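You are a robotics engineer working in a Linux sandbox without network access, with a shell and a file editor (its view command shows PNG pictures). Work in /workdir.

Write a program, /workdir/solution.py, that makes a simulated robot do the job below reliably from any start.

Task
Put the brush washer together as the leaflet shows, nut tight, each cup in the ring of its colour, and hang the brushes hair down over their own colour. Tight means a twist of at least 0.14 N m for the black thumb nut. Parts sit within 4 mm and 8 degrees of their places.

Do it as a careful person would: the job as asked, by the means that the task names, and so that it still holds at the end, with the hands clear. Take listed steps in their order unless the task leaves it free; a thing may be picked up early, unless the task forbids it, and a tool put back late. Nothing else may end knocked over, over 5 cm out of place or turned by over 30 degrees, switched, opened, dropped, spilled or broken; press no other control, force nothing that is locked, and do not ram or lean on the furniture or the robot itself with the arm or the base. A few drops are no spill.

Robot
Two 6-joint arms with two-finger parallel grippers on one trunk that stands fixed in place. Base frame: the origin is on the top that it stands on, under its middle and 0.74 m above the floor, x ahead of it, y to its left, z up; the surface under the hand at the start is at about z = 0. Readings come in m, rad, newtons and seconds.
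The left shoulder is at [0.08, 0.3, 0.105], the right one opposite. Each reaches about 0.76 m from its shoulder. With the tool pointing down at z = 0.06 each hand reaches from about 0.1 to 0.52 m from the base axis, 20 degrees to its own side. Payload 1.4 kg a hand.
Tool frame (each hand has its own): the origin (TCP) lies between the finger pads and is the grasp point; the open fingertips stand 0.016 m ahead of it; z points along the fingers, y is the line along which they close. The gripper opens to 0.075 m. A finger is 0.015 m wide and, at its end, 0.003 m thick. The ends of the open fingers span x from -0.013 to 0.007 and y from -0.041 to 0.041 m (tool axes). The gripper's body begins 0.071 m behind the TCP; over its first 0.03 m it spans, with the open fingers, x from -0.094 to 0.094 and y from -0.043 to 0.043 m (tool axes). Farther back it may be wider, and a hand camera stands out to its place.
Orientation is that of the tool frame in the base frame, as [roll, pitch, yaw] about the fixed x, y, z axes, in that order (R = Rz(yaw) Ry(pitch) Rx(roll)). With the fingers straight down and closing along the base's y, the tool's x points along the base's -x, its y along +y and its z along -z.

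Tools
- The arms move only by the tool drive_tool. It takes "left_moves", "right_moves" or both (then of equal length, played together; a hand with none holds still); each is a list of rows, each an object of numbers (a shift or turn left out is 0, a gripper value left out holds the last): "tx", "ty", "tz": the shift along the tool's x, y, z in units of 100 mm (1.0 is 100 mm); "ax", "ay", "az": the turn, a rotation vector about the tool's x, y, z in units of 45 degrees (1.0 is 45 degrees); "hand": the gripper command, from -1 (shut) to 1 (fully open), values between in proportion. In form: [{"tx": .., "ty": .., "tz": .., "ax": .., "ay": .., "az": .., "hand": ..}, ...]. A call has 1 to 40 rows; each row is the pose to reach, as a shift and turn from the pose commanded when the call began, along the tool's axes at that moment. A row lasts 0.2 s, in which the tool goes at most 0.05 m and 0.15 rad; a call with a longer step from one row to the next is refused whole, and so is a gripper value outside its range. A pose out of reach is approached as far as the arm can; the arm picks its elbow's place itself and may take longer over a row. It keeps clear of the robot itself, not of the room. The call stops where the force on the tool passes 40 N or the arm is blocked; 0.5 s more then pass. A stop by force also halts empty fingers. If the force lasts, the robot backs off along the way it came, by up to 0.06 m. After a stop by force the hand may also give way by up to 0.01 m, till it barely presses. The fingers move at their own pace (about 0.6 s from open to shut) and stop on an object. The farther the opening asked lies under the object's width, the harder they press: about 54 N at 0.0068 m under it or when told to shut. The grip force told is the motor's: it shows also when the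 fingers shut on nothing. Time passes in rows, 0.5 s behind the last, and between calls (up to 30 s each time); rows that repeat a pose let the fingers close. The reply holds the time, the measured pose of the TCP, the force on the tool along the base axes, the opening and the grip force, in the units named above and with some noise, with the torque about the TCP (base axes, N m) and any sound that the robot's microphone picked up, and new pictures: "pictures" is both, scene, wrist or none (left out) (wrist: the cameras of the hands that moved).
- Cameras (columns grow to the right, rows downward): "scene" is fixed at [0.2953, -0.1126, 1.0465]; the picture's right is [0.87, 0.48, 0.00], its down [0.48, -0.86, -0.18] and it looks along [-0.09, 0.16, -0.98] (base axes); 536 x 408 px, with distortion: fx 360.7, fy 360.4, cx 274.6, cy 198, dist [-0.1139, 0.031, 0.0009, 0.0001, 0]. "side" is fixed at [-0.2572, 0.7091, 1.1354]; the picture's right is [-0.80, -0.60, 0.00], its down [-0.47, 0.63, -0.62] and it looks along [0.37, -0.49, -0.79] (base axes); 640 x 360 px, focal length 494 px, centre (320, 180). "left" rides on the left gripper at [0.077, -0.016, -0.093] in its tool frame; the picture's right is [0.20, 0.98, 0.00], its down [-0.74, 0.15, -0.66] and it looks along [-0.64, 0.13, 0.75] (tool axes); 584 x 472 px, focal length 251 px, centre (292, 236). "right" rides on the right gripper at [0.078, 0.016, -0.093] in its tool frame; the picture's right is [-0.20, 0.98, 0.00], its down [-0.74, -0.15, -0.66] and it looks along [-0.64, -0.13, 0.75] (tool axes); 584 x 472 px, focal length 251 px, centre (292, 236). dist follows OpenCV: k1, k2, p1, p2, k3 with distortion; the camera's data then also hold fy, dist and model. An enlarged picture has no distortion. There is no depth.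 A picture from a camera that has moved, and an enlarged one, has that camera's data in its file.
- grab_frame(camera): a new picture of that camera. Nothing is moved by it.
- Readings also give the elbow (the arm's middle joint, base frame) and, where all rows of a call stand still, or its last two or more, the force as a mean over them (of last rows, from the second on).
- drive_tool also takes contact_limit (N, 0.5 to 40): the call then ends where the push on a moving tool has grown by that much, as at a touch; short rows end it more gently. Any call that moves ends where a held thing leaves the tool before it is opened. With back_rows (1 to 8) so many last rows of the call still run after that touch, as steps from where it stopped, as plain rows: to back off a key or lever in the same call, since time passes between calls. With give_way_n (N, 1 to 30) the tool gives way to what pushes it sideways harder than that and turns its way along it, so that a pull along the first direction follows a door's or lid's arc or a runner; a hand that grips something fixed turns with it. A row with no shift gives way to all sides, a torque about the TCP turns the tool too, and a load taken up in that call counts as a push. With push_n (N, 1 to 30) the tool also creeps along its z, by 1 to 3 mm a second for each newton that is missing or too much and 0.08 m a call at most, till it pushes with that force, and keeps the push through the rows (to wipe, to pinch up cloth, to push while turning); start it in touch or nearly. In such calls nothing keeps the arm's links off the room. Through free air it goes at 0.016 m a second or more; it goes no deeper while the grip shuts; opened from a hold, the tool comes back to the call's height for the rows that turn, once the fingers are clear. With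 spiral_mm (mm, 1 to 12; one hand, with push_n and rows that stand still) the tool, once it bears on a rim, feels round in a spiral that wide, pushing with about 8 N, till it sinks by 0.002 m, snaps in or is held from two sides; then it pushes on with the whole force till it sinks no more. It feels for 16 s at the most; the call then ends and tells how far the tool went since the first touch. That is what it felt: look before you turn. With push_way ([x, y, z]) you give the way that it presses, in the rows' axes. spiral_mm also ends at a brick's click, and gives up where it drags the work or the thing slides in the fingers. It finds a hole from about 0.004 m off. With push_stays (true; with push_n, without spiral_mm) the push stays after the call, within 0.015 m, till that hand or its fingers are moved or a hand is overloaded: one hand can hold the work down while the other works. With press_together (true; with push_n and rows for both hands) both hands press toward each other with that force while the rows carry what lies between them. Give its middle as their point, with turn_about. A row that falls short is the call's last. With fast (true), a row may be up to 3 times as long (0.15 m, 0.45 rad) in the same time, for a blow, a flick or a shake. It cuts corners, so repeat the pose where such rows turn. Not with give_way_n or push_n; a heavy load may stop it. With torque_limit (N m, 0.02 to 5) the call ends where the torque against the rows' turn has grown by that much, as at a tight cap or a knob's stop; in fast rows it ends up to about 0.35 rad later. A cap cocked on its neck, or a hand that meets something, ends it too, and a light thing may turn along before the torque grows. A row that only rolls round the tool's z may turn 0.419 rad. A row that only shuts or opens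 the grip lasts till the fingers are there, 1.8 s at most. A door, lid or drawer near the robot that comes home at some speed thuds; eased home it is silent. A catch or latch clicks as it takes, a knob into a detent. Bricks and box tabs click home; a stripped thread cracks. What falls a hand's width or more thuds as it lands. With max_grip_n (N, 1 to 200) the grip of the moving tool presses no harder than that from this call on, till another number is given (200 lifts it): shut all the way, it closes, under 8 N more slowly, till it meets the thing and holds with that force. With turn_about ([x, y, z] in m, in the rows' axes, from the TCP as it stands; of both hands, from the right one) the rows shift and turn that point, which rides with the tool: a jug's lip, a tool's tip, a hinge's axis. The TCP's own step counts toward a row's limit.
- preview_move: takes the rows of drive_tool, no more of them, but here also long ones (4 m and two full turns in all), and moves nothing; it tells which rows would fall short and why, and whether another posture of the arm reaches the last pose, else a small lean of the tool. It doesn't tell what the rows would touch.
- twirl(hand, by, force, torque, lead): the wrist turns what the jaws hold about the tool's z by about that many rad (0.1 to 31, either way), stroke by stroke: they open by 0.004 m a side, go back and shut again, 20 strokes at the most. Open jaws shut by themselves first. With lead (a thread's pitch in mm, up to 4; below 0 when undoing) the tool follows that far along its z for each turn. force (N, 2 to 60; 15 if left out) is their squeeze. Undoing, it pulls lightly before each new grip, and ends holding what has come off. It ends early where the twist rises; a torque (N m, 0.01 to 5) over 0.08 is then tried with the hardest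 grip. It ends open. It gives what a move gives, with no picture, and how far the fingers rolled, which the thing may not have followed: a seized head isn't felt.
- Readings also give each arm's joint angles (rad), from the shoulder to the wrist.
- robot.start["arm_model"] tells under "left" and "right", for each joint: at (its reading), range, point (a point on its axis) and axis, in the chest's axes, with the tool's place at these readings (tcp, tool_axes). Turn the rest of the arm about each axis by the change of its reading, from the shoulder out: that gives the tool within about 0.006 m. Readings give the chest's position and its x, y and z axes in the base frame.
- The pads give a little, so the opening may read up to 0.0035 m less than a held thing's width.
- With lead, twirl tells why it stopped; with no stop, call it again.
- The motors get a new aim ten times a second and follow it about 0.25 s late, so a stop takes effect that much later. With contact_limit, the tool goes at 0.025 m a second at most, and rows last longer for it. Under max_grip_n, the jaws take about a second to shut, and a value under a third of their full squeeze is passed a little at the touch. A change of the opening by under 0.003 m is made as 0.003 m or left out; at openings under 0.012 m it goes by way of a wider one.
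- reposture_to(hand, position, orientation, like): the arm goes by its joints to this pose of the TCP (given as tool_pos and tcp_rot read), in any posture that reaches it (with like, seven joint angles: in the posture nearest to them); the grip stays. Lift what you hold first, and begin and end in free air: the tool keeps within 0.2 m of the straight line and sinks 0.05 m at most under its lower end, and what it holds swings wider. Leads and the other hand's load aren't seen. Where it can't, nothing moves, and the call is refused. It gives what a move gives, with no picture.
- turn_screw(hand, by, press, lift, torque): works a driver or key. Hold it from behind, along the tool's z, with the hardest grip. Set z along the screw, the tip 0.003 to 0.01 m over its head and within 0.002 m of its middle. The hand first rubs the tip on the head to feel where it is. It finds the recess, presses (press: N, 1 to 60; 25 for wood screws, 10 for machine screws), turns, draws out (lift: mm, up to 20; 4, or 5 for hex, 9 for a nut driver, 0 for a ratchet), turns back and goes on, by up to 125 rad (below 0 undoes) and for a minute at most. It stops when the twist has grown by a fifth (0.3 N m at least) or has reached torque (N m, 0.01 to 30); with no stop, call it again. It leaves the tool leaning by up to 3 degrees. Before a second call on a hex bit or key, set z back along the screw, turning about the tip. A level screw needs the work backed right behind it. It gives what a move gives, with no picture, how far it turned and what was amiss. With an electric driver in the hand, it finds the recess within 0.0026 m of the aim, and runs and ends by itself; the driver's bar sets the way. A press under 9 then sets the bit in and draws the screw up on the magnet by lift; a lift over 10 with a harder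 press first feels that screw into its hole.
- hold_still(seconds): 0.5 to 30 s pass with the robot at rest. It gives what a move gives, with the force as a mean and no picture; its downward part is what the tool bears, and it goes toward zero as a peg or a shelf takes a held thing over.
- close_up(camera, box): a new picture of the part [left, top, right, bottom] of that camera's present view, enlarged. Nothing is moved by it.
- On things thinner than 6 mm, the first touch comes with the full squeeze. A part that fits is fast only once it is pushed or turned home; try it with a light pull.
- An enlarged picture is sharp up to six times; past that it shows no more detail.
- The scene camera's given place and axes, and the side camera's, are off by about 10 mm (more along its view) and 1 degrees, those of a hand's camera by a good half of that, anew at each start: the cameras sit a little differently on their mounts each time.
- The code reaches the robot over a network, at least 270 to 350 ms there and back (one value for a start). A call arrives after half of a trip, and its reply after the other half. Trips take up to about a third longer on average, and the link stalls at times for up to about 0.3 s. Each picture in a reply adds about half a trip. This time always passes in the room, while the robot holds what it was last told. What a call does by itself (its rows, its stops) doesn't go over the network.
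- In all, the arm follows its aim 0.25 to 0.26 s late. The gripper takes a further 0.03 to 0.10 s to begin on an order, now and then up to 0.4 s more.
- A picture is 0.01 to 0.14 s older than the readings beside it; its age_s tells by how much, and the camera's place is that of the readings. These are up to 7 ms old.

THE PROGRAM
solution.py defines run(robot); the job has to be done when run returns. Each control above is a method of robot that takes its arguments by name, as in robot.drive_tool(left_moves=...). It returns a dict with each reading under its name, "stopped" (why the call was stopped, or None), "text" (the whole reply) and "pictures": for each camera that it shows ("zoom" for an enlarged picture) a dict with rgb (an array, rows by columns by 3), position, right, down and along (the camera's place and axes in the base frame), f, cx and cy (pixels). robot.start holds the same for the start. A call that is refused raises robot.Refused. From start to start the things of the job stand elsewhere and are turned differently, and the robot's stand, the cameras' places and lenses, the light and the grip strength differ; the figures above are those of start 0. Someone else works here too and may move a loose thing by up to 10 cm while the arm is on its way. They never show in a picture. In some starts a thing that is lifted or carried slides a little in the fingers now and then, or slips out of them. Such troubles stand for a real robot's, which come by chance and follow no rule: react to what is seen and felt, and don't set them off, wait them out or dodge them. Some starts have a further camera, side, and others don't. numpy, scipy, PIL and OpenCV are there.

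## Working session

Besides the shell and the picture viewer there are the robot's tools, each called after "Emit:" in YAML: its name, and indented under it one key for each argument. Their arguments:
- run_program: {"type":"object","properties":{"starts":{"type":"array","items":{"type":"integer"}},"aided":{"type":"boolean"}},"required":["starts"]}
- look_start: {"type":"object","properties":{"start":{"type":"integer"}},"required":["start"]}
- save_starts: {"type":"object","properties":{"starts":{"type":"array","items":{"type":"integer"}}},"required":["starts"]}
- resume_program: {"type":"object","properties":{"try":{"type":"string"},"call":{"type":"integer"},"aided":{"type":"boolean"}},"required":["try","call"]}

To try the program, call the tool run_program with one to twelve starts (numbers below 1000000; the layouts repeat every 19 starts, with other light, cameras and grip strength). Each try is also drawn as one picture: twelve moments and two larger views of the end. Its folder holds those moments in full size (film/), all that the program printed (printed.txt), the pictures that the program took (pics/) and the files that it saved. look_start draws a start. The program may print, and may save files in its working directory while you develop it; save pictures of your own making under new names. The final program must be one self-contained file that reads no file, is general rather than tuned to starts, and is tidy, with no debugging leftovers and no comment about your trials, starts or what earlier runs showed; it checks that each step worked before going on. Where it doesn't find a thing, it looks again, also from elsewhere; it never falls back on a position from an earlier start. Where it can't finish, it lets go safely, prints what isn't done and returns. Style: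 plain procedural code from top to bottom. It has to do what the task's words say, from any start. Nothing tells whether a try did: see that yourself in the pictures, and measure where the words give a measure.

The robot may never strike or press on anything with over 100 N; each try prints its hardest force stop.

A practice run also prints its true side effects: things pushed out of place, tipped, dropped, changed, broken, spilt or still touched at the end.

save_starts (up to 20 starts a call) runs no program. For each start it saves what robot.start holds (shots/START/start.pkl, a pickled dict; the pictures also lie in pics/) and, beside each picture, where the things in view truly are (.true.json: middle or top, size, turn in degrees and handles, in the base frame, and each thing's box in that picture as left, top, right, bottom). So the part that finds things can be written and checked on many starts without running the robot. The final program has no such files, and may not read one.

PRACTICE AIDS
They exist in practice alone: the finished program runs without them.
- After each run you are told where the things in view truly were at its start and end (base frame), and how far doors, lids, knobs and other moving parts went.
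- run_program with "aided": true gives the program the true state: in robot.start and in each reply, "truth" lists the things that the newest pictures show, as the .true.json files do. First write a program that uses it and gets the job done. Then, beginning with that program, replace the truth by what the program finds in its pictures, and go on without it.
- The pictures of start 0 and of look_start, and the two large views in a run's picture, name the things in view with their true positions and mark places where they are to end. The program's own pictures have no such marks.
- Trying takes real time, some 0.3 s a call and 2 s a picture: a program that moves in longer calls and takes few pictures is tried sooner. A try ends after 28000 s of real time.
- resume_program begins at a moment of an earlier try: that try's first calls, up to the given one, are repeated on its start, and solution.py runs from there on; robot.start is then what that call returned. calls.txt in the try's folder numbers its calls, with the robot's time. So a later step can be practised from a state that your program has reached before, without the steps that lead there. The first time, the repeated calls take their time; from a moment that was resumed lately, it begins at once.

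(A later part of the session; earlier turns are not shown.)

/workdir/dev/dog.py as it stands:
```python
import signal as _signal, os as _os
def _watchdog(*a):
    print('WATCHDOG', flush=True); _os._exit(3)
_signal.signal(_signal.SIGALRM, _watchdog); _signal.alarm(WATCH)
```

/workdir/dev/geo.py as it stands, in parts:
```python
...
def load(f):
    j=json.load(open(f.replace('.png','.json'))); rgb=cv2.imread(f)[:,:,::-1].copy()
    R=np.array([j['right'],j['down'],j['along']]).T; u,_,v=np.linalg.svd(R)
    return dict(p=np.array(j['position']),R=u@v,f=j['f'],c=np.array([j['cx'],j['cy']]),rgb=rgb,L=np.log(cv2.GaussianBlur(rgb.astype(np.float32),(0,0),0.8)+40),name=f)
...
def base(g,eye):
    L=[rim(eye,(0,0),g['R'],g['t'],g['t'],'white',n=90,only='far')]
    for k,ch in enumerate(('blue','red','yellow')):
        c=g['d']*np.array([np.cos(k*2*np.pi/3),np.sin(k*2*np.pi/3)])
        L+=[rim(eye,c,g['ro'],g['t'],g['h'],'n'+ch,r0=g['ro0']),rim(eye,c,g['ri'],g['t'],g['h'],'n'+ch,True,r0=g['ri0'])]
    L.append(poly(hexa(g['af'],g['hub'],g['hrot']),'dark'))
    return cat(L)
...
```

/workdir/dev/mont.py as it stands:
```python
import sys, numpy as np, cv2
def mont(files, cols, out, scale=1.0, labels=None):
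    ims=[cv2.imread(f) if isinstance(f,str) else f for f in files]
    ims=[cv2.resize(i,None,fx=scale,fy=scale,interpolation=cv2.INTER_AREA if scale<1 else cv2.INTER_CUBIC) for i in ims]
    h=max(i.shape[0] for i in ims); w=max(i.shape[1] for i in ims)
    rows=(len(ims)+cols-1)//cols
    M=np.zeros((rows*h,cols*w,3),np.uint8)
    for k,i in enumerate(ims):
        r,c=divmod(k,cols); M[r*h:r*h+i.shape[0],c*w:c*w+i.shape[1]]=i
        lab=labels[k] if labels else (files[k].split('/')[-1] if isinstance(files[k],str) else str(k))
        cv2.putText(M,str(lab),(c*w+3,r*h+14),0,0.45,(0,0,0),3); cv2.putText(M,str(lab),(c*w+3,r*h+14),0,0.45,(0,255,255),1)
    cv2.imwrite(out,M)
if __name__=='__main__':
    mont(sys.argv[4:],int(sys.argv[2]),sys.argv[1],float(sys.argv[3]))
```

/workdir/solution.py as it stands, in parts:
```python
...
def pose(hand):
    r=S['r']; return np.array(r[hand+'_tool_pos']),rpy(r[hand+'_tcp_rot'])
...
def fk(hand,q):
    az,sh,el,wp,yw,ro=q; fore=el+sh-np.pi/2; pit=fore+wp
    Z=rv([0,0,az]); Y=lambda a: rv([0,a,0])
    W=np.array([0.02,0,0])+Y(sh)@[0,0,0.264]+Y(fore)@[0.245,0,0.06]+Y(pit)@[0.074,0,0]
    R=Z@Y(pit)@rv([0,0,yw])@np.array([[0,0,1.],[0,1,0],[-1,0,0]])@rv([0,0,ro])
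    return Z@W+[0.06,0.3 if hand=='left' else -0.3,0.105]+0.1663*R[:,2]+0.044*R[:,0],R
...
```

View /workdir/view/a.png

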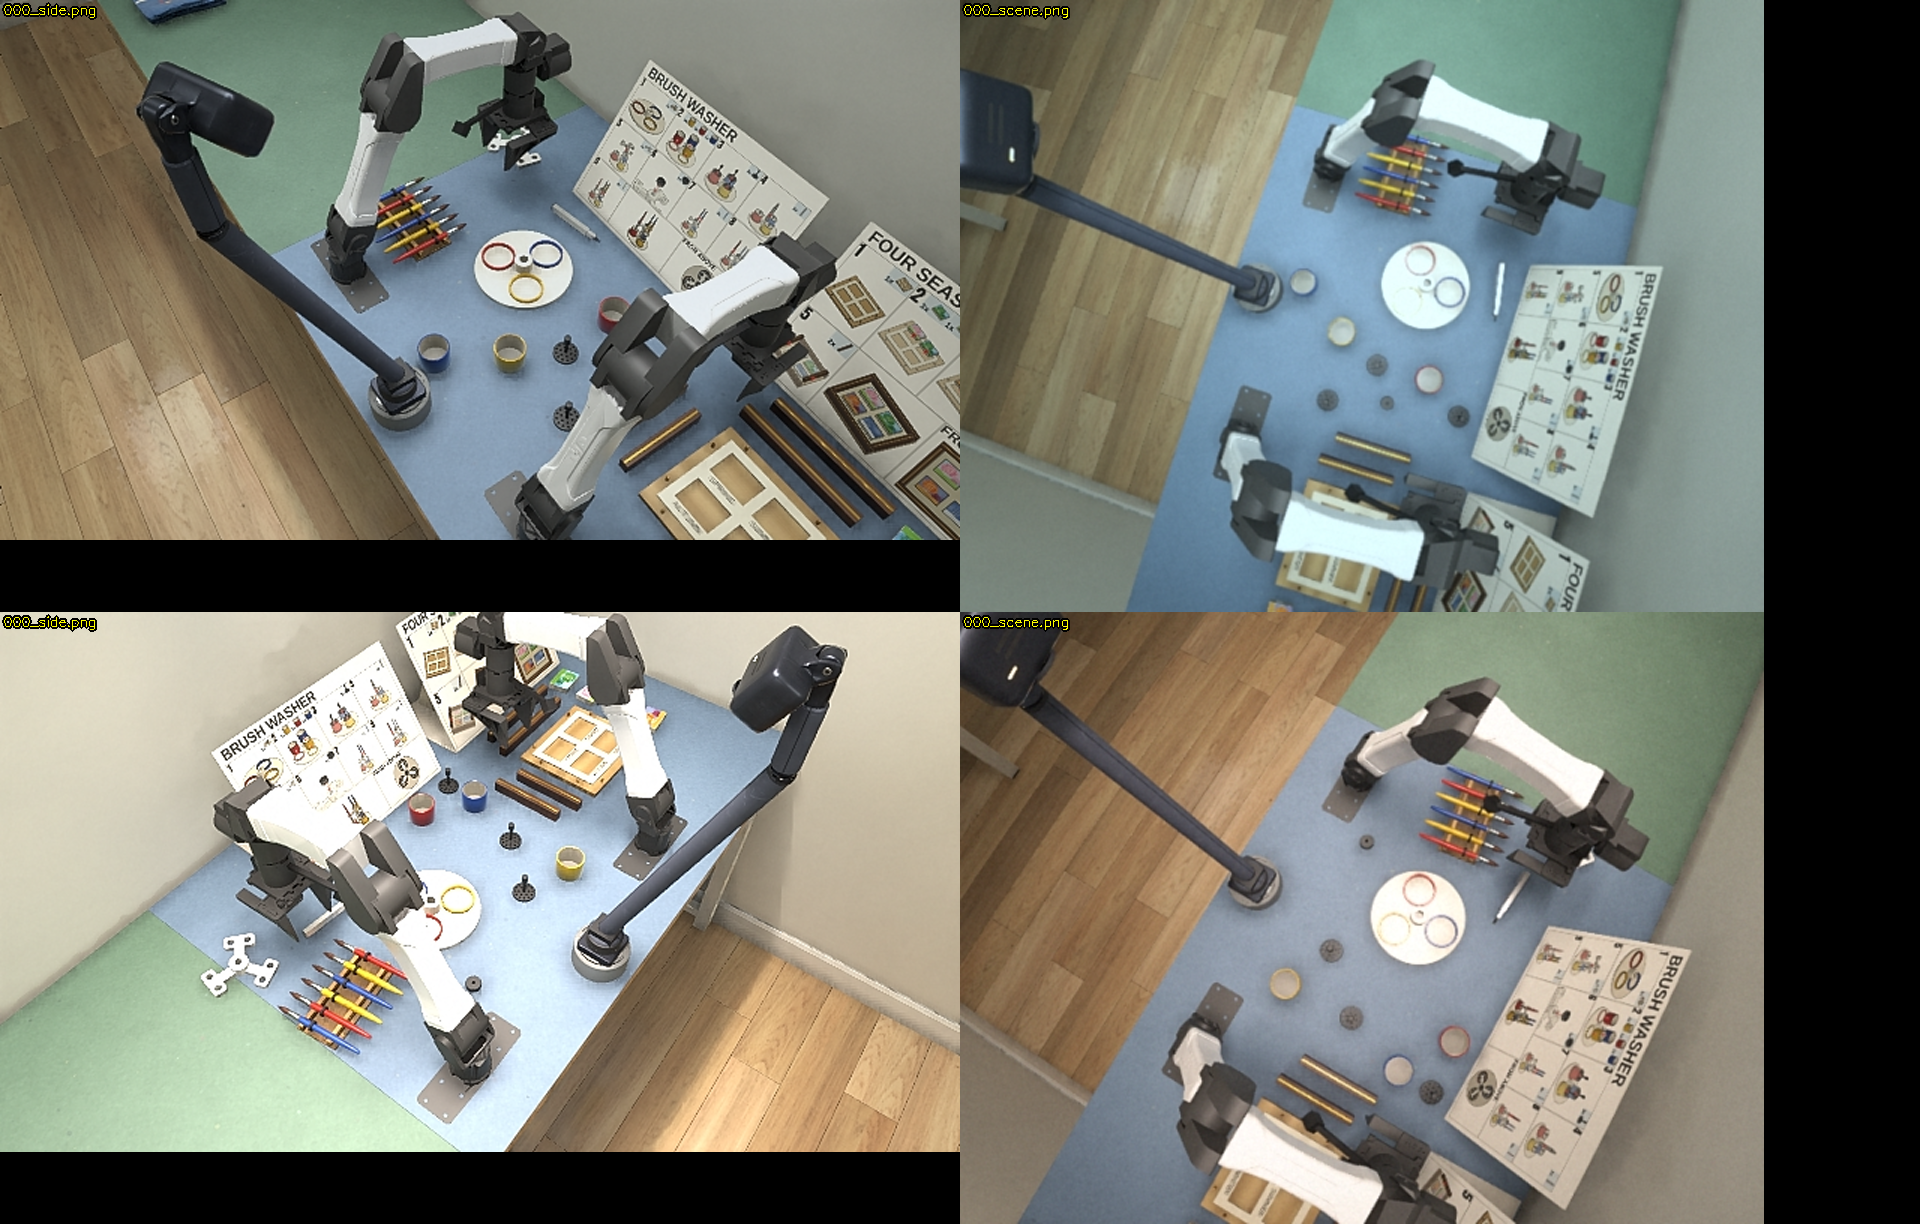

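```bash
cd /workdir/dev && cat > t1.py <<'EOF'
import numpy as np,pickle,cv2,base0
np.set_printoptions(precision=3,suppress=True)
def ray(c,u):
    K=np.array([[c['f'],0,c['cx']],[0,c.get('fy',c['f']),c['cy']],[0,0,1]]); n=cv2.undistortPoints(np.array([[u]],float),K,np.array(c.get('dist',np.zeros(5))))[0,0]
    d=n[0]*c['right']+n[1]*c['down']+c['along']; return c['position'],d/np.linalg.norm(d)
def tri(*R):
    A=sum(np.eye(3)-np.outer(d,d) for p,d in R); b=sum((np.eye(3)-np.outer(d,d))@p for p,d in R); return np.linalg.solve(A,b)
def z0(r,z=0): return r[0]+r[1]*(z-r[0][2])/r[1][2]
for s,oy,P in ((2,0,dict(tl=((650,61),(1663,266)),tr=((830,199),(1594,517)),bl=((572,191),(1529,265)),br=(None,(1471,460)),mast0=((400,395),(1257,286)),mast1=((212,232),(1025,185)),wall=((590,105),(1638,207)),tl2=((869,222),None),wristmotor=((565,50),(1600,185)),elbow=((385,75),(1408,100)),head=((255,130),(1000,130)))),(0,612,dict(tl=((211,751),(1692,950)),tr=((386,643),(1567,1208)),br=((441,772),(1445,1120)),bl=(None,(1551,927)),mast0=((600,945),(1254,878)),mast1=((785,768),(1035,692)),wall=((153,912),(1675,885))))):
    S=pickle.load(open(f'../shots/{s}/start.pkl','rb')); C=S['pictures']; print(s,S['left_tool_pos'],S['left_elbow'])
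    for k,(a,b) in P.items():
        ra=a and ray(C['side'],np.array([a[0],a[1]-oy])/1.5); rb=b and ray(C['scene'],np.array([b[0]-960,b[1]-oy])/1.5)
        print(k,tri(ra,rb) if a and b else None,z0(rb or ra))
EOF
python3 t1.py; cd ..; ls runs/006_start0/pics | head -30
```

```text
2 [0.3962, 0.296, 0.1272] [0.1941, 0.299, 0.343]
tl [0.667 0.201 0.28 ] [0.797 0.314 0.   ]
tr [ 0.681 -0.199  0.251] [ 0.787 -0.222  0.   ]
bl [0.525 0.208 0.021] [0.519 0.225 0.   ]
br None [ 0.517 -0.186  0.   ]
mast0 [0.01  0.006 0.003] [0.002 0.013 0.   ]
mast1 [-0.154  0.004  0.516] [-0.573  0.066  0.   ]
wall [0.715 0.393 0.031] [0.715 0.423 0.   ]
tl2 None [ 0.988 -0.188  0.   ]
wristmotor [0.523 0.272 0.322] [0.622 0.443 0.   ]
elbow [0.206 0.296 0.379] [0.174 0.497 0.   ]
head [-0.088  0.016  0.629] [-0.689  0.169  0.   ]
0 [0.3981, 0.296, 0.1146] [0.1931, 0.299, 0.344]
tl [0.697 0.205 0.252] [0.808 0.294 0.   ]
tr [ 0.682 -0.226  0.248] [ 0.795 -0.265  0.   ]
br [ 0.535 -0.222 -0.022] [ 0.516 -0.23   0.   ]
bl None [0.53  0.195 0.   ]
mast0 [-0.006  0.     0.046] [-0.034 -0.004  0.   ]
mast1 [-0.164  0.001  0.558] [-0.709  0.123  0.   ]
wall [ 0.74   0.418 -0.024] [0.723 0.401 0.   ]
000_left.json
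000_left.png
000_right.json
000_right.png
000_scene.json
000_scene.png
000_side.json
000_side.png
008_zoom.json
008_zoom.png
012_zoom.json
012_zoom.png
015_zoom.json
015_zoom.png
019_zoom.json
019_zoom.png
```

```bash
cd /workdir && python3 dev/mont.py view/a.png 4 0.8 runs/006_start0/pics/0{08,12,15,19}_zoom.png; cat dev/e3.py | head -30
```

```text
def run(robot):
    init(robot); A=np.array
    sync('left',[.36,.25,.16],tool(0,10)); sync('right',[.30,-.33,.16],tool(0,10))
    print(robot.preview_move(left_moves=[dict(tx=0.3)])['text'])
    print(robot.preview_move(left_moves=[dict(tx=2.6,tz=1.0)])['text'])
    sc=robot.start['pictures']['scene']
    for g,roll in ((0.02,90),(0.02,0),(0.075,0),(0.075,-90)):
        R=tool(-35,90)@rv([0,0,np.radians(roll)]); p=A([.45,.03,.36])
        jgo('left',p,R,g); note(robot.hold_still(seconds=.5)); zoom('scene',sc,p-0.1*R[:,2],2.6)
    jgo('left',[.36,.25,.16],tool(0,10),0.0)
    # stiffness: press on the table with shut fingers
    for p,R in (([.17,.08,.05],tool(-60,0)),([.17,.07,.05],tool(-60,25))):
        jgo('left',A(p)+[0,0,.08],R); jgo('left',p,R)
        for z in (.03,.024,.02,.016,.012,.008,.004,0,-.005,.008,.016,.03):
            r=play('left',[ik('left',A([p[0],p[1],z]),R)]*3)
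            print(z,(1000*(pose('left')[0]-[p[0],p[1],0])).round(1),(1000*(ik('left',*pose('left'))-ik('left',*S['left']))).round(0),r['left_ft_force'],r['left_moment'],r['stopped'])
        for lim in (2,5):
            r=play('left',[ik('left',A([p[0],p[1],z]),R) for z in np.linspace(.028,-.01,10)],contact_limit=lim)
            print('limit',lim,r['clock'],(1000*(pose('left')[0]-[p[0],p[1],0])).round(1),r['left_ft_force'],r['stopped'],[l for l in r['text'].split('\n') if not l.startswith(('left_','right_','chest'))])
            S['left']=pose('left'); jgo('left',p,R); jgo('left',[p[0],p[1],.03],R)
        jgo('left',A(p)+[0,0,.08],R)
    pickle.dump(LOG,open('log.pkl','wb'))
```

View /workdir/view/a.png

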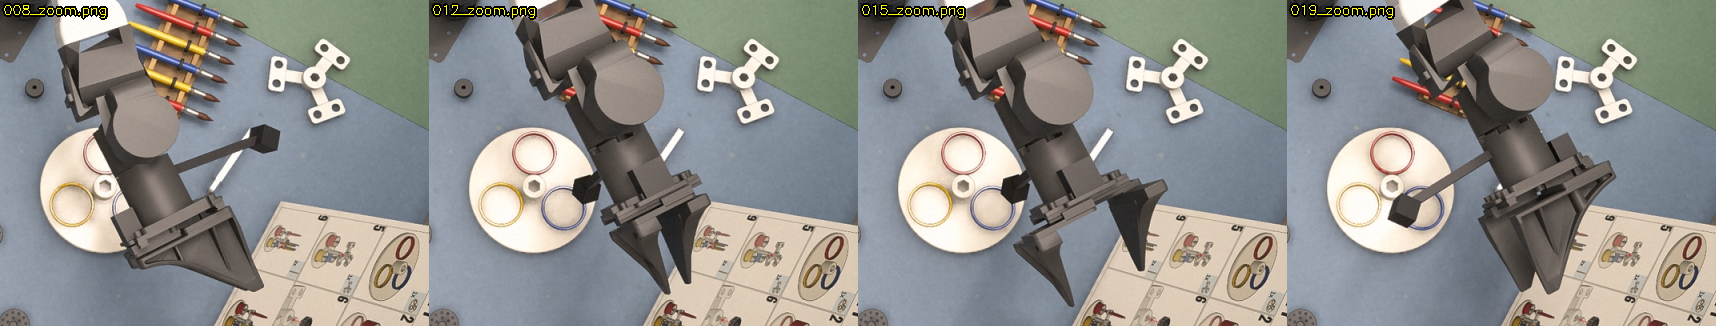

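```bash
cd /workdir && cat dev/g3.py; python3 dev/mont.py view/a.png 8 0.4 $(ls runs/003_start0/pics/*.png | grep -v /000_) $(ls runs/005_start0/pics/*.png | grep -v /000_)
```

```text
from g2 import *
a=fixl(load(A+'018_zoom.png')); b=fixl(load(A+'019_zoom.png'))
pts=[(b,(328,263),.013,'end'),(b,(321,259),.016,'c0'),(a,(325,253),.016,'sh'),(a,(221,222),.014,'c1'),(a,(207,226),.012,'top'),(a,(124,200),.008,'tip')]
X=[onz(v,u,z) for v,u,z,n in pts]; d=X[2]-X[1]; d/=np.linalg.norm(d); print(d,[round(1000*float((x-X[0])@d),1) for x in X],X)
GP.update(c0=.003,sh=.09,af2=.012,c1=.108,top=.111,af0=.012,af3=.009)
a=np.radians(84); Rp=np.array([[np.sin(a),-np.cos(a),0],[0,0,1],[-np.cos(a),-np.sin(a),0]]).T
def fix2(v): return dict(fixl(v),R=rv(np.radians([0,0.8,0]))@fixl(v)['R'])
ims=do([[A+'012_zoom'],[A+'019_zoom',A+'018_zoom'],[B+'061_zoom']],np.array([.447,.224,.008])-.063*Rp[:,2],Rp,post,GP,['c0','sh','af2','c1','top','rs'],span=30,fix=fix2,reaches=(6,5,4,3,3))[1:]
a=np.radians(7); Rb=np.array([[-np.sin(a),np.cos(a),0],[0,0,-1],[-np.cos(a),-np.sin(a),0]]).T
v=fixl(load(B+'069_zoom.png'))
pts=[(22,209),(78,205),(134,194),(192,191),(207,190),(436,166)]
X=[onz(v,u,.022) for u in pts]; d=X[-1]-X[0]; d/=np.linalg.norm(d); print(d,[round(1000*float((x-X[0])@d),1) for x in X],X[0],X[-1])
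GBR.update(ch='red',he=.022,fe=.046,z0=.069,z1=.075)
ims+=do([[B+'069_zoom'],[B+'072_zoom'],[A+'033_zoom']],np.array([.312,.255,.022])-.085*Rb[:,2],Rb,brush,GBR,['fe','r1','z0','z1','r2','r3','r4','r5','h0','h1','h2','he','h3','f0','f1','rr'],span=30,reaches=(8,6,5,4,3,3))
GC['ch']='blue'
ims+=do([[A+'041_zoom'],[B+'089_zoom']],[.41,-.17,0],np.eye(3),cup,GC,['ri','r0','z0'],fix=lambda v:v,span=80)
ims+=do([[B+'086_zoom'],[B+'083_zoom']],[.289,-.131,0],np.eye(3),grid,GG,['t','k0','rk','rs'],fix=lambda v:v,span=80)[:1]
mont(ims,3,'../view/a.png')
```

View /workdir/view/a.png

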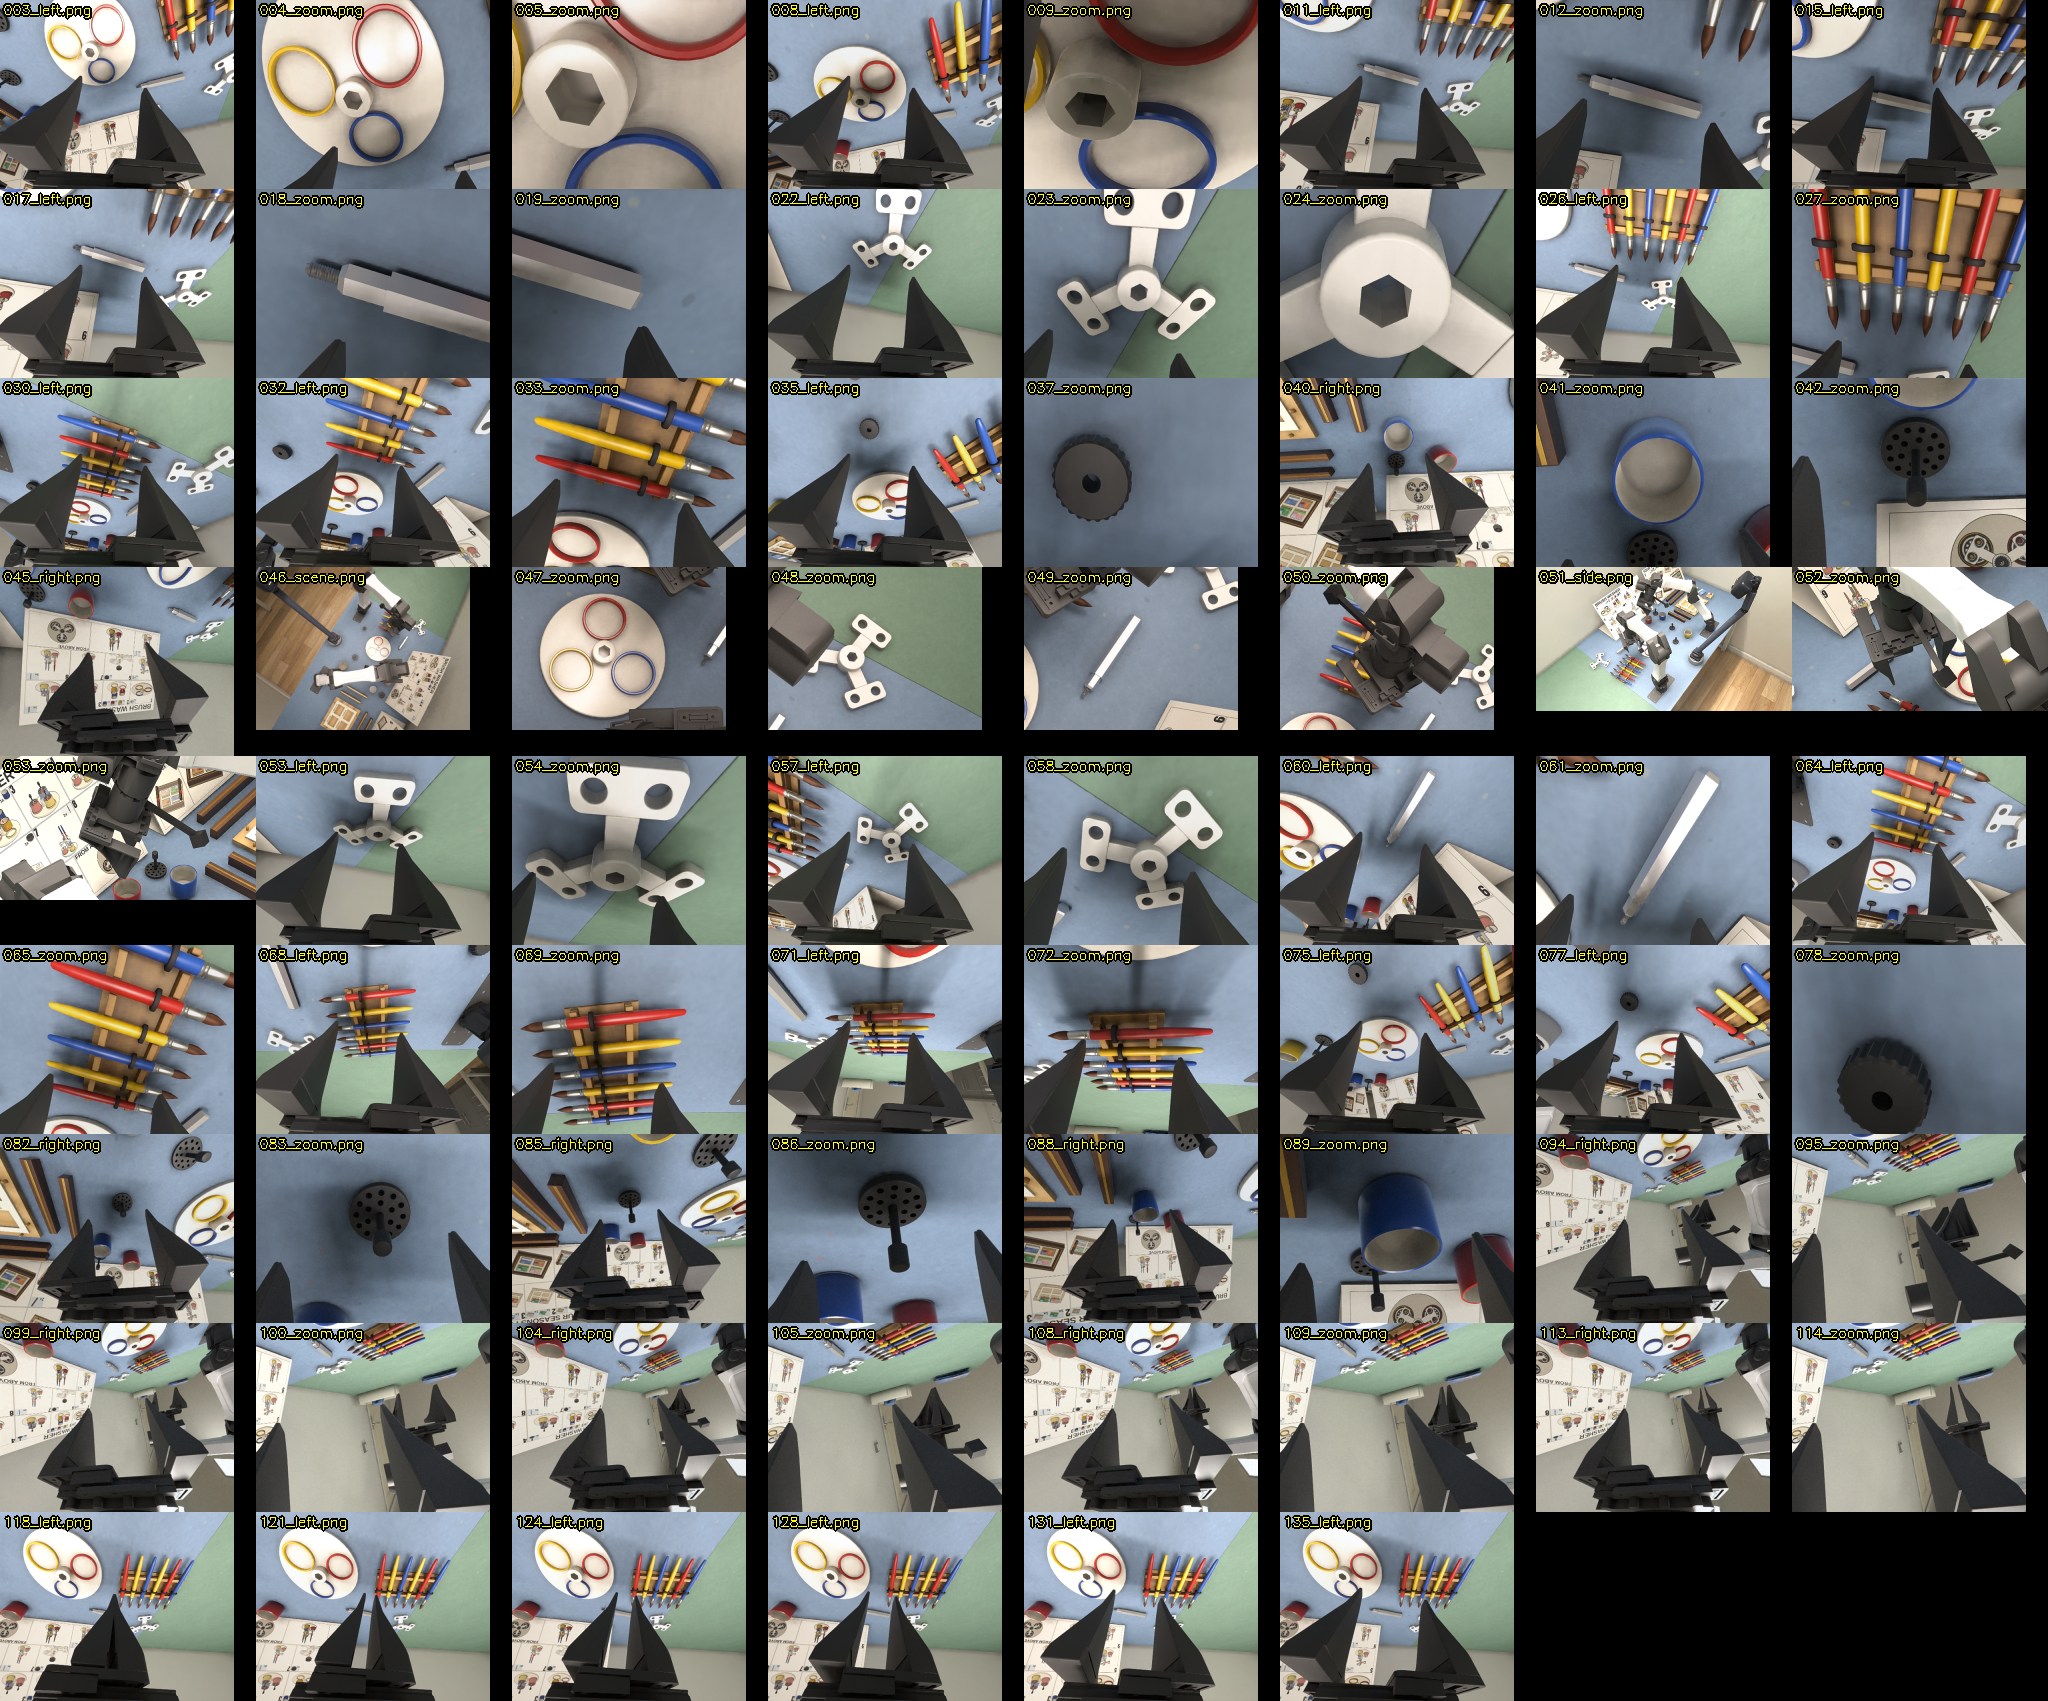

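```bash
cd /workdir && python3 dev/mont.py view/a.png 2 1.6 runs/005_start0/pics/069_zoom.png runs/003_start0/pics/033_zoom.png
```

```text
(no output)
```

View /workdir/view/a.png

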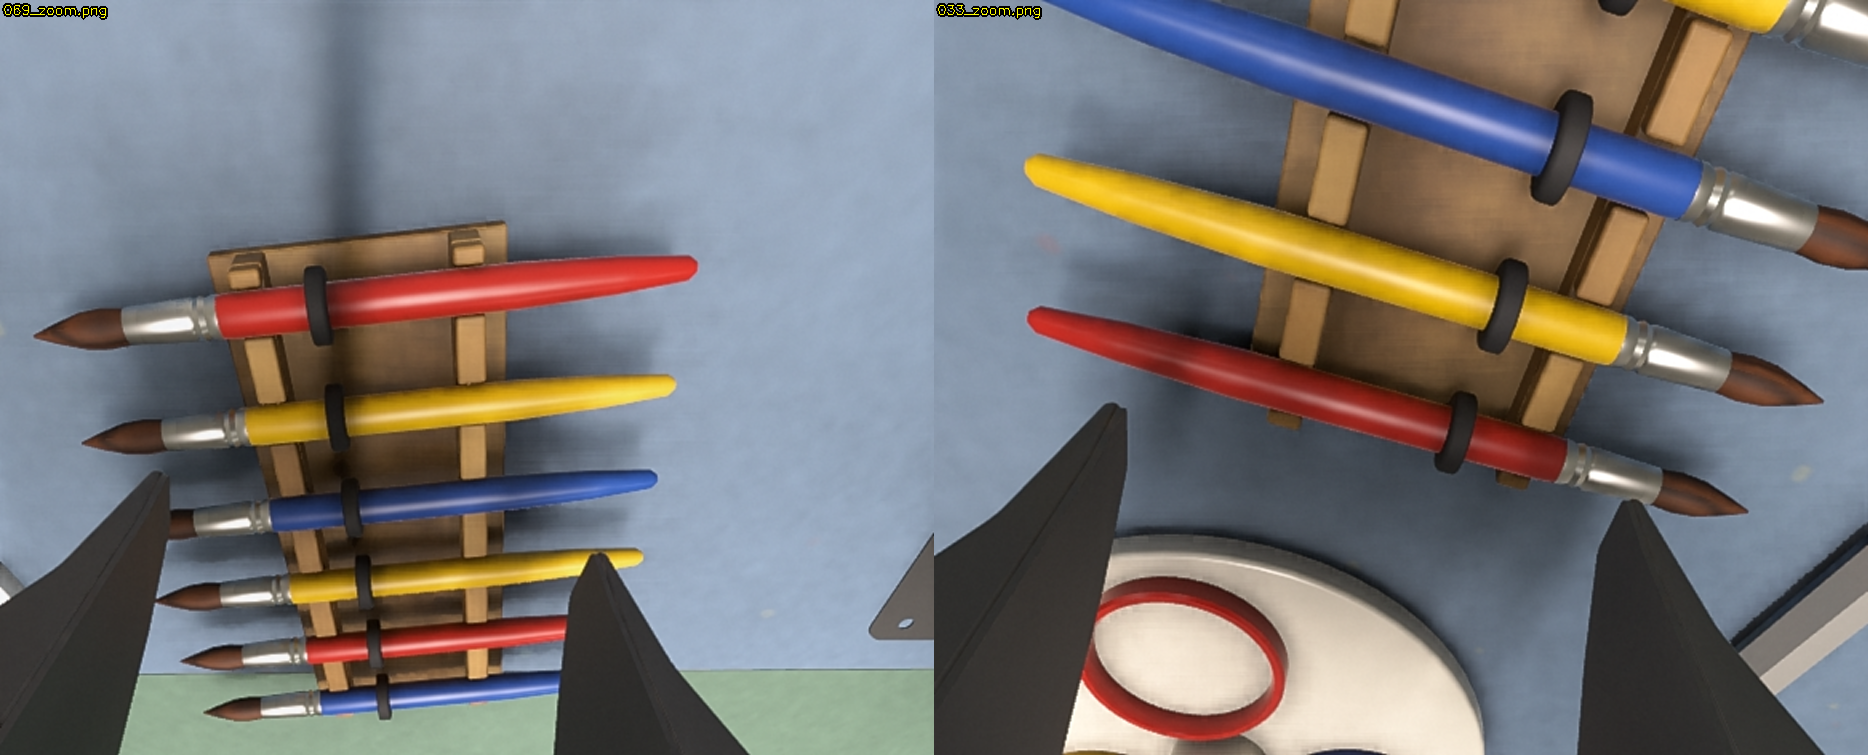

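```bash
mkdir -p /workdir/src && cd /workdir/src && df -h /workdir | tail -1 && cat > 1_head.py <<'EOF'
"""Put the brush washer together and hang the brushes.

Things are found by fitting their outlines to pictures: first with the scene
camera, then from close by with a hand's camera. Each arm is calibrated on its
own fingers and on the washer's base. Lengths are in m and angles in rad,
except in the tables of shapes, which are in mm. Poses are 4 x 4 matrices.
"""
import cv2
import numpy as np
from scipy.optimize import least_squares
from scipy.spatial.transform import Rotation

MM = 1e-3
DEG = np.pi / 180
UP = np.array([0.0, 0.0, 1.0])
HANDS = ("left", "right")
COLOURS = ("blue", "red", "yellow")

CELL = {}    # the robot, its scene camera and the random numbers of the planner
ARMS = {}    # for each hand: calibration, joint angles, opening and what it holds
THINGS = {}  # for each thing: kind, colour, pose and, once fitted in, its seat on the base


class Trouble(Exception):
    """A step did not work as planned."""


# ---------------------------------------------------------------- geometry

def frame(R=np.eye(3), p=np.zeros(3)):
    """Pose from a rotation and a position; either may be a stack."""
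    R, p = np.asarray(R), np.asarray(p)
    T = np.zeros(np.broadcast_shapes(R.shape[:-2], p.shape[:-1]) + (4, 4))
    T[..., :3, :3], T[..., :3, 3], T[..., 3, 3] = R, p, 1
    return T


def spin(axis, angle):
    """Rotation about the x, y or z axis (0, 1, 2)."""
    i, j = (axis + 1) % 3, (axis + 2) % 3
    R = np.zeros(np.shape(angle) + (3, 3))
    R[..., axis, axis] = 1
    R[..., i, i] = R[..., j, j] = np.cos(angle)
    R[..., j, i], R[..., i, j] = np.sin(angle), -np.sin(angle)
    return R


def nudge(x):
    """Pose from a shift and a rotation vector."""
    x = np.asarray(x, float)
    return frame(Rotation.from_rotvec(x[..., 3:]).as_matrix(), x[..., :3])


def gap(A, B):
    """Shift and rotation vector that lead from pose A to pose B, in A's axes."""
    D = np.linalg.inv(A) @ B
    return np.concatenate([D[..., :3, 3], Rotation.from_matrix(D[..., :3, :3]).as_rotvec()], -1)


def carry(T, points):
    """Points given in the frame T, in the frame that T is given in."""
    return np.asarray(points) @ T[:3, :3].T + T[:3, 3]


def shifted(T, shift):
    return frame(p=shift) @ T


def pointing_down(yaw, tilt):
    """Tool axes with the fingers down, tilted away from the hand's camera."""
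    return spin(2, yaw) @ np.diag([-1.0, 1.0, -1.0]) @ spin(1, -np.asarray(tilt))


def length(v):
    return np.linalg.norm(v, axis=-1)


def heading(v):
    return np.arctan2(v[..., 1], v[..., 0])


def grid_of(*axes):
    """All combinations of the given values, one to a row."""
    return np.stack(np.meshgrid(*axes, indexing="ij"), -1).reshape(-1, len(axes))


EOF
cat > 2_arm.py <<'EOF'
# ---------------------------------------------------------------- arm

SHOULDERS = {"left": np.array([0.06, 0.3, 0.105]), "right": np.array([0.06, -0.3, 0.105])}
LOWEST = np.array([-2.5, -1.536, 0.035, -1.536, -1.536, -2.059])
HIGHEST = np.array([2.5, 2.059, 3.054, 1.536, 1.536, 2.059])
FRICTION = np.array([4, 8, 8, 5, 8, 6]) * 1e-3  # how far each joint trails its command
READY = np.array([0, 0.45, 1.3, 1.4, 0, 0])
RESTS = {"left": np.array([1.5, -0.35, 1.75, 1.25, 0, 0]),
         "right": np.array([-0.9, -0.35, 1.75, 1.25, 0, 0])}
MOUNTS = {"left": nudge([0.07751, -0.0161, -0.09337, -0.59918, -0.48836, 1.30371]),
          "right": nudge([0.0776, 0.01614, -0.09269, -0.51459, -0.63262, 1.68974])}
WIDEST = 0.075


def links(q):
    """Frames of upper arm, forearm, wrist and tool, from the shoulder's axis."""
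    swing, shoulder, elbow, pitch, yaw, roll = np.moveaxis(np.asarray(q), -1, 0)
    upper = frame(spin(2, swing)) @ frame(spin(1, shoulder), [0.02, 0, 0])
    fore = upper @ frame(spin(1, elbow - np.pi / 2), [0, 0, 0.264])
    wrist = fore @ frame(spin(1, pitch), [0.245, 0, 0.06])
    hand = wrist @ frame(spin(2, yaw) @ spin(1, np.pi / 2) @ spin(2, roll), [0.074, 0, 0])
    return upper, fore, wrist, hand @ frame(p=[0.044, 0, 0.1663])


def angles(T):
    """Joint angles for a tool pose from the shoulder's axis; NaN out of reach."""
    W = T[..., :3, 3] - 0.1663 * T[..., :3, 2] - 0.044 * T[..., :3, 0]
    swing = heading(W)
    R = spin(2, -swing) @ T[..., :3, :3]
    yaw = np.arcsin(np.clip(R[..., 1, 2], -1, 1))
    slope = (np.arctan2(-R[..., 2, 2], R[..., 0, 2]) + np.pi / 2) % (2 * np.pi) - np.pi / 2
    rest = spin(1, -np.pi / 2) @ spin(2, -yaw) @ spin(1, -slope) @ R
    out = length(W[..., :2]) - 0.02 - 0.074 * np.cos(slope)
    high = W[..., 2] + 0.074 * np.sin(slope)
    a, b, d = 0.264, np.hypot(0.245, 0.06), np.hypot(out, high)
    with np.errstate(invalid="ignore"):
        shoulder = np.arctan2(out, high) - np.arccos((a * a + d * d - b * b) / (2 * a * d))
    fore = np.arctan2(a * np.cos(shoulder) - high, out - a * np.sin(shoulder)) + np.arctan2(0.06, 0.245)
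    return np.stack([swing, shoulder, fore - shoulder + np.pi / 2, slope - fore, yaw,
                     heading(rest[..., :, 0])], -1)


def tool_pose(hand, q=None):
    """Where the tool truly is at these joint readings (the present ones if left out)."""
    arm = ARMS[hand]
    return shifted(links((arm["q"] if q is None else q) + arm["offsets"])[3], arm["origin"])


def joints_for(hand, T):
    """The joint readings at which the tool truly has this pose."""
    return angles(shifted(T, -ARMS[hand]["origin"])) - ARMS[hand]["offsets"]


def joint_room(q):
    """Angle to the nearest joint limit."""
    return np.nan_to_num(np.minimum(q - LOWEST, HIGHEST - q).min(-1), nan=-1)


def take_readings(reply):
    for hand in HANDS:
        R = Rotation.from_euler("xyz", reply[hand + "_tcp_rot"]).as_matrix()
        ARMS[hand]["q"] = angles(frame(R, reply[hand + "_tool_pos"] - SHOULDERS[hand]))
        ARMS[hand]["width"] = reply[hand + "_width"]
    return reply


def forget_aim(hand):
    """After a stop the commanded pose lies where the tool has got to."""
    ARMS[hand].update(aim=ARMS[hand]["q"], way=np.zeros(6))


def drive(hand, aims, opening=None, **limits):
    """Command these joint angles, one set to a row. Returns why it ended early, or None."""
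    arm = ARMS[hand]
    for first in range(0, len(aims), 40):
        part = np.clip(aims[first:first + 40], LOWEST, HIGHEST)
        steps = gap(links(arm["aim"])[3], links(part)[3]) / ([0.1] * 3 + [45 * DEG] * 3)
        rows = [dict(zip(("tx", "ty", "tz", "ax", "ay", "az"), step.tolist())) for step in steps]
        if opening is not None:
            rows = [dict(row, hand=float(2 * opening / WIDEST - 1)) for row in rows]
        reply = take_readings(CELL["robot"].drive_tool(**{hand + "_moves": rows}, **limits))
        arm["aim"] = part[-1]
        dev_reply(hand, reply)  #DEV
        if reply["stopped"] or np.abs(arm["aim"] - arm["q"]).max() > 0.06:
            forget_aim(hand)
            return reply["stopped"] or "the arm fell short"
    return None


def follow(hand, path, opening=None, **limits):
    """Move through these joint angles, leading each joint by what its friction holds it back."""
    arm = ARMS[hand]
    aims, last = [], arm["q"]
    for q in path:
        moving = np.abs(q - last) > 0.0015
        arm["way"] = np.where(moving, np.sign(q - last), arm["way"])
        last = np.where(moving, q, last)
        aims.append(q + FRICTION * arm["way"])
    return drive(hand, np.array(aims), opening, **limits)


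def joint_line(a, b, pace=1.0):
    """Joint angles from a to b, in steps that fit into one row each."""
    poses = links(np.linspace(a, b, 21))[3]
    steps = gap(poses[:-1], poses[1:])
    count = 20 * max(length(steps[:, :3]).max() / 0.035, length(steps[:, 3:]).max() / 0.105) / pace
    return np.linspace(a, b, int(count) + 2)[1:]


def straight_line(hand, start, goal, step=0.008):
    """Joint angles that take the tool along a straight line."""
    way = gap(start, goal)
    count = int(max(length(way[:3]) / step, length(way[3:]) / 0.06)) + 1
    return joints_for(hand, start @ nudge(np.outer(np.arange(1, count + 1) / count, way)))


def slide(hand, goal, step=0.008, **limits):
    """Move the tool straight to the goal. Returns why it ended early, or None."""
    path = straight_line(hand, tool_pose(hand), goal, step)
    if joint_room(path).min() < -0.06:
        raise Trouble("the pose is out of reach")
    return follow(hand, path, **limits)


def shake_in(hand, goal):
    """Come to rest exactly at the goal: a dying shake frees the joints from their friction."""
    q = joints_for(hand, goal)
    swings = np.linspace(2.4, 0, 10) * (-1) ** np.arange(10)
    ARMS[hand]["way"] = np.zeros(6)
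    return drive(hand, q + np.outer(swings, FRICTION * [1, 1, 1, -1, 1, 1]))


def set_fingers(hand, opening, force=200):
    drive(hand, np.array([ARMS[hand]["aim"]] * 2), opening, max_grip_n=force)
    return ARMS[hand]["width"]


EOF
cat > ../dev/e5.py <<'EOF'
import pickle
def dev_reply(h,r):
    if r['stopped']: print(r['stopped'])
def run(robot):
    CELL['robot']=robot
    for h in HANDS: ARMS[h]=dict(offsets=np.zeros(6),origin=SHOULDERS[h])
    take_readings(robot.start)
    for h in HANDS: forget_aim(h)
    rng=np.random.default_rng(0); out=[]; h='left'
    def err(goal,tag):
        T=tool_pose(h); e=np.r_[(T[:3,3]-goal[:3,3])*1000,gap(goal,T)[3:]/DEG]; out.append((tag,e,(ARMS[h]['q']-joints_for(h,goal))*1000)); return e
    follow(h,joint_line(ARMS[h]['q'],joints_for(h,frame(pointing_down(0,.3),[.35,.3,.2]))))
    for k in range(8):
        for _ in range(1000):
            G=frame(pointing_down(rng.uniform(-2,1),rng.uniform(0,.5) if k%2 else rng.uniform(.9,1.1)),[rng.uniform(.25,.4),rng.uniform(.05,.25),rng.uniform(.17,.22)])
            if joint_room(joints_for(h,G))>.1 and joint_room(joints_for(h,shifted(G,-.05*UP)))>.1 and length(carry(G,[.077,0,-.093])[:2]-[.06,.3])>.14: break
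        follow(h,joint_line(ARMS[h]['q'],joints_for(h,G))); err(G,'ff')
        if k%4<2:
            for i in range(3):
                d=joints_for(h,G)-ARMS[h]['q']; mv=np.abs(d)>.0015; way=np.where(mv,np.sign(d),ARMS[h]['way'])
                aim=ARMS[h]['aim']+d*mv+.8*FRICTION*(way-ARMS[h]['way']); ARMS[h]['way']=way; drive(h,np.array([aim]*2)); err(G,'it%d'%i)
        else:
            shake_in(h,G); err(G,'shake'); shake_in(h,G); err(G,'shake2')
        for i in range(3):
            G=shifted(G,-.008*UP); slide(h,G,.003); err(G,'down%d'%i)
        G=shifted(G,-.02*UP); s=slide(h,G,.004,contact_limit=3); err(G,'lim')
        take_readings(robot.hold_still(seconds=2)); err(G,'wait')
        slide(h,shifted(G,.04*UP))
    pickle.dump(out,open('out.pkl','wb'))
EOF
cd /workdir && (echo "WATCH=420"; cat dev/dog.py src/1_head.py src/2_arm.py dev/e5.py) > solution.py && cat dev/mock.py && cat > /tmp/t.py <<'EOF'
import sys; sys.path.insert(0,'/workdir'); sys.path.insert(0,'/workdir/dev')
from solution import *; import base0
q=np.array([.3,.2,1.5,1.,.4,-.7]); T=links(q)[3]; p,R=base0.fk('left',q); print(T[:3,3]+SHOULDERS['left']-p, np.abs(T[:3,:3]-R).max(), angles(T))
for h in HANDS: print(links(RESTS[h])[3][:3,3]+SHOULDERS[h])
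EOF
python3 /tmp/t.py
```

```text
/dev/vda        252G  1.7G   80G   2% /
import sys,json,pickle
exec(open('/workdir/solution.py').read())
class M:
    def __init__(s,i):
        s.start=pickle.load(open(f'/workdir/shots/{i}/start.pkl','rb')); s.start['truth']=json.load(open(f'/workdir/shots/{i}/pics/000_scene.true.json'))['things']; s.n=0
    def __getattr__(s,k):
        def f(**kw): s.n+=1; return s.start
        return f
m=M(int(sys.argv[1])); run(m); print('calls',m.n)
[0. 0. 0.] 3.3306690738754696e-16 [ 0.3  0.2  1.5  1.   0.4 -0.7]
[0.0766 0.5348 0.2211]
[ 0.2063 -0.4844  0.2211]
```

```bash
cd /workdir && cat > dev/mock.py <<'EOF'
import sys,json,pickle
exec(open('/workdir/solution.py').read())
class M:
    class Refused(Exception): pass
    def __init__(s,i):
        s.start=pickle.load(open(f'/workdir/shots/{i}/start.pkl','rb')); s.start['truth']=json.load(open(f'/workdir/shots/{i}/pics/000_scene.true.json'))['things']; s.n=0; s.r=dict(s.start); s.t=0
        s.T={h:frame(Rotation.from_euler('xyz',s.r[h+'_tcp_rot']).as_matrix(),s.r[h+'_tool_pos']) for h in HANDS}
    def drive_tool(s,**kw):
        s.n+=1; assert s.n<5000
        for h in HANDS:
            rows=kw.get(h+'_moves')
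            if not rows: continue
            assert len(rows)<=40; T0=last=s.T[h]; s.t+=.2*len(rows)+.9
            for r in rows:
                T=T0@nudge(np.array([r.get(k,0) for k in('tx','ty','tz','ax','ay','az')])*([.1]*3+[np.pi/4]*3)); g=gap(last,T); last=T
                assert length(g[:3])<=.05 and length(g[3:])<=.15,g
                if 'hand' in r: assert -1<=r['hand']<=1; s.r[h+'_width']=(r['hand']+1)*.0375
            s.T[h]=T; s.r[h+'_tool_pos']=T[:3,3].tolist(); s.r[h+'_tcp_rot']=Rotation.from_matrix(T[:3,:3]).as_euler('xyz').tolist()
        s.r['clock']=s.t; return dict(s.r)
    def __getattr__(s,k):
        def f(**kw): s.n+=1; return dict(s.r)
        return f
if __name__=='__main__':
    m=M(int(sys.argv[1])); run(m); print('calls',m.n,'time',m.t)
EOF
cd /tmp && timeout 100 python3 /workdir/dev/mock.py 1
```

```text
calls 77 time 132.89999999999998
```

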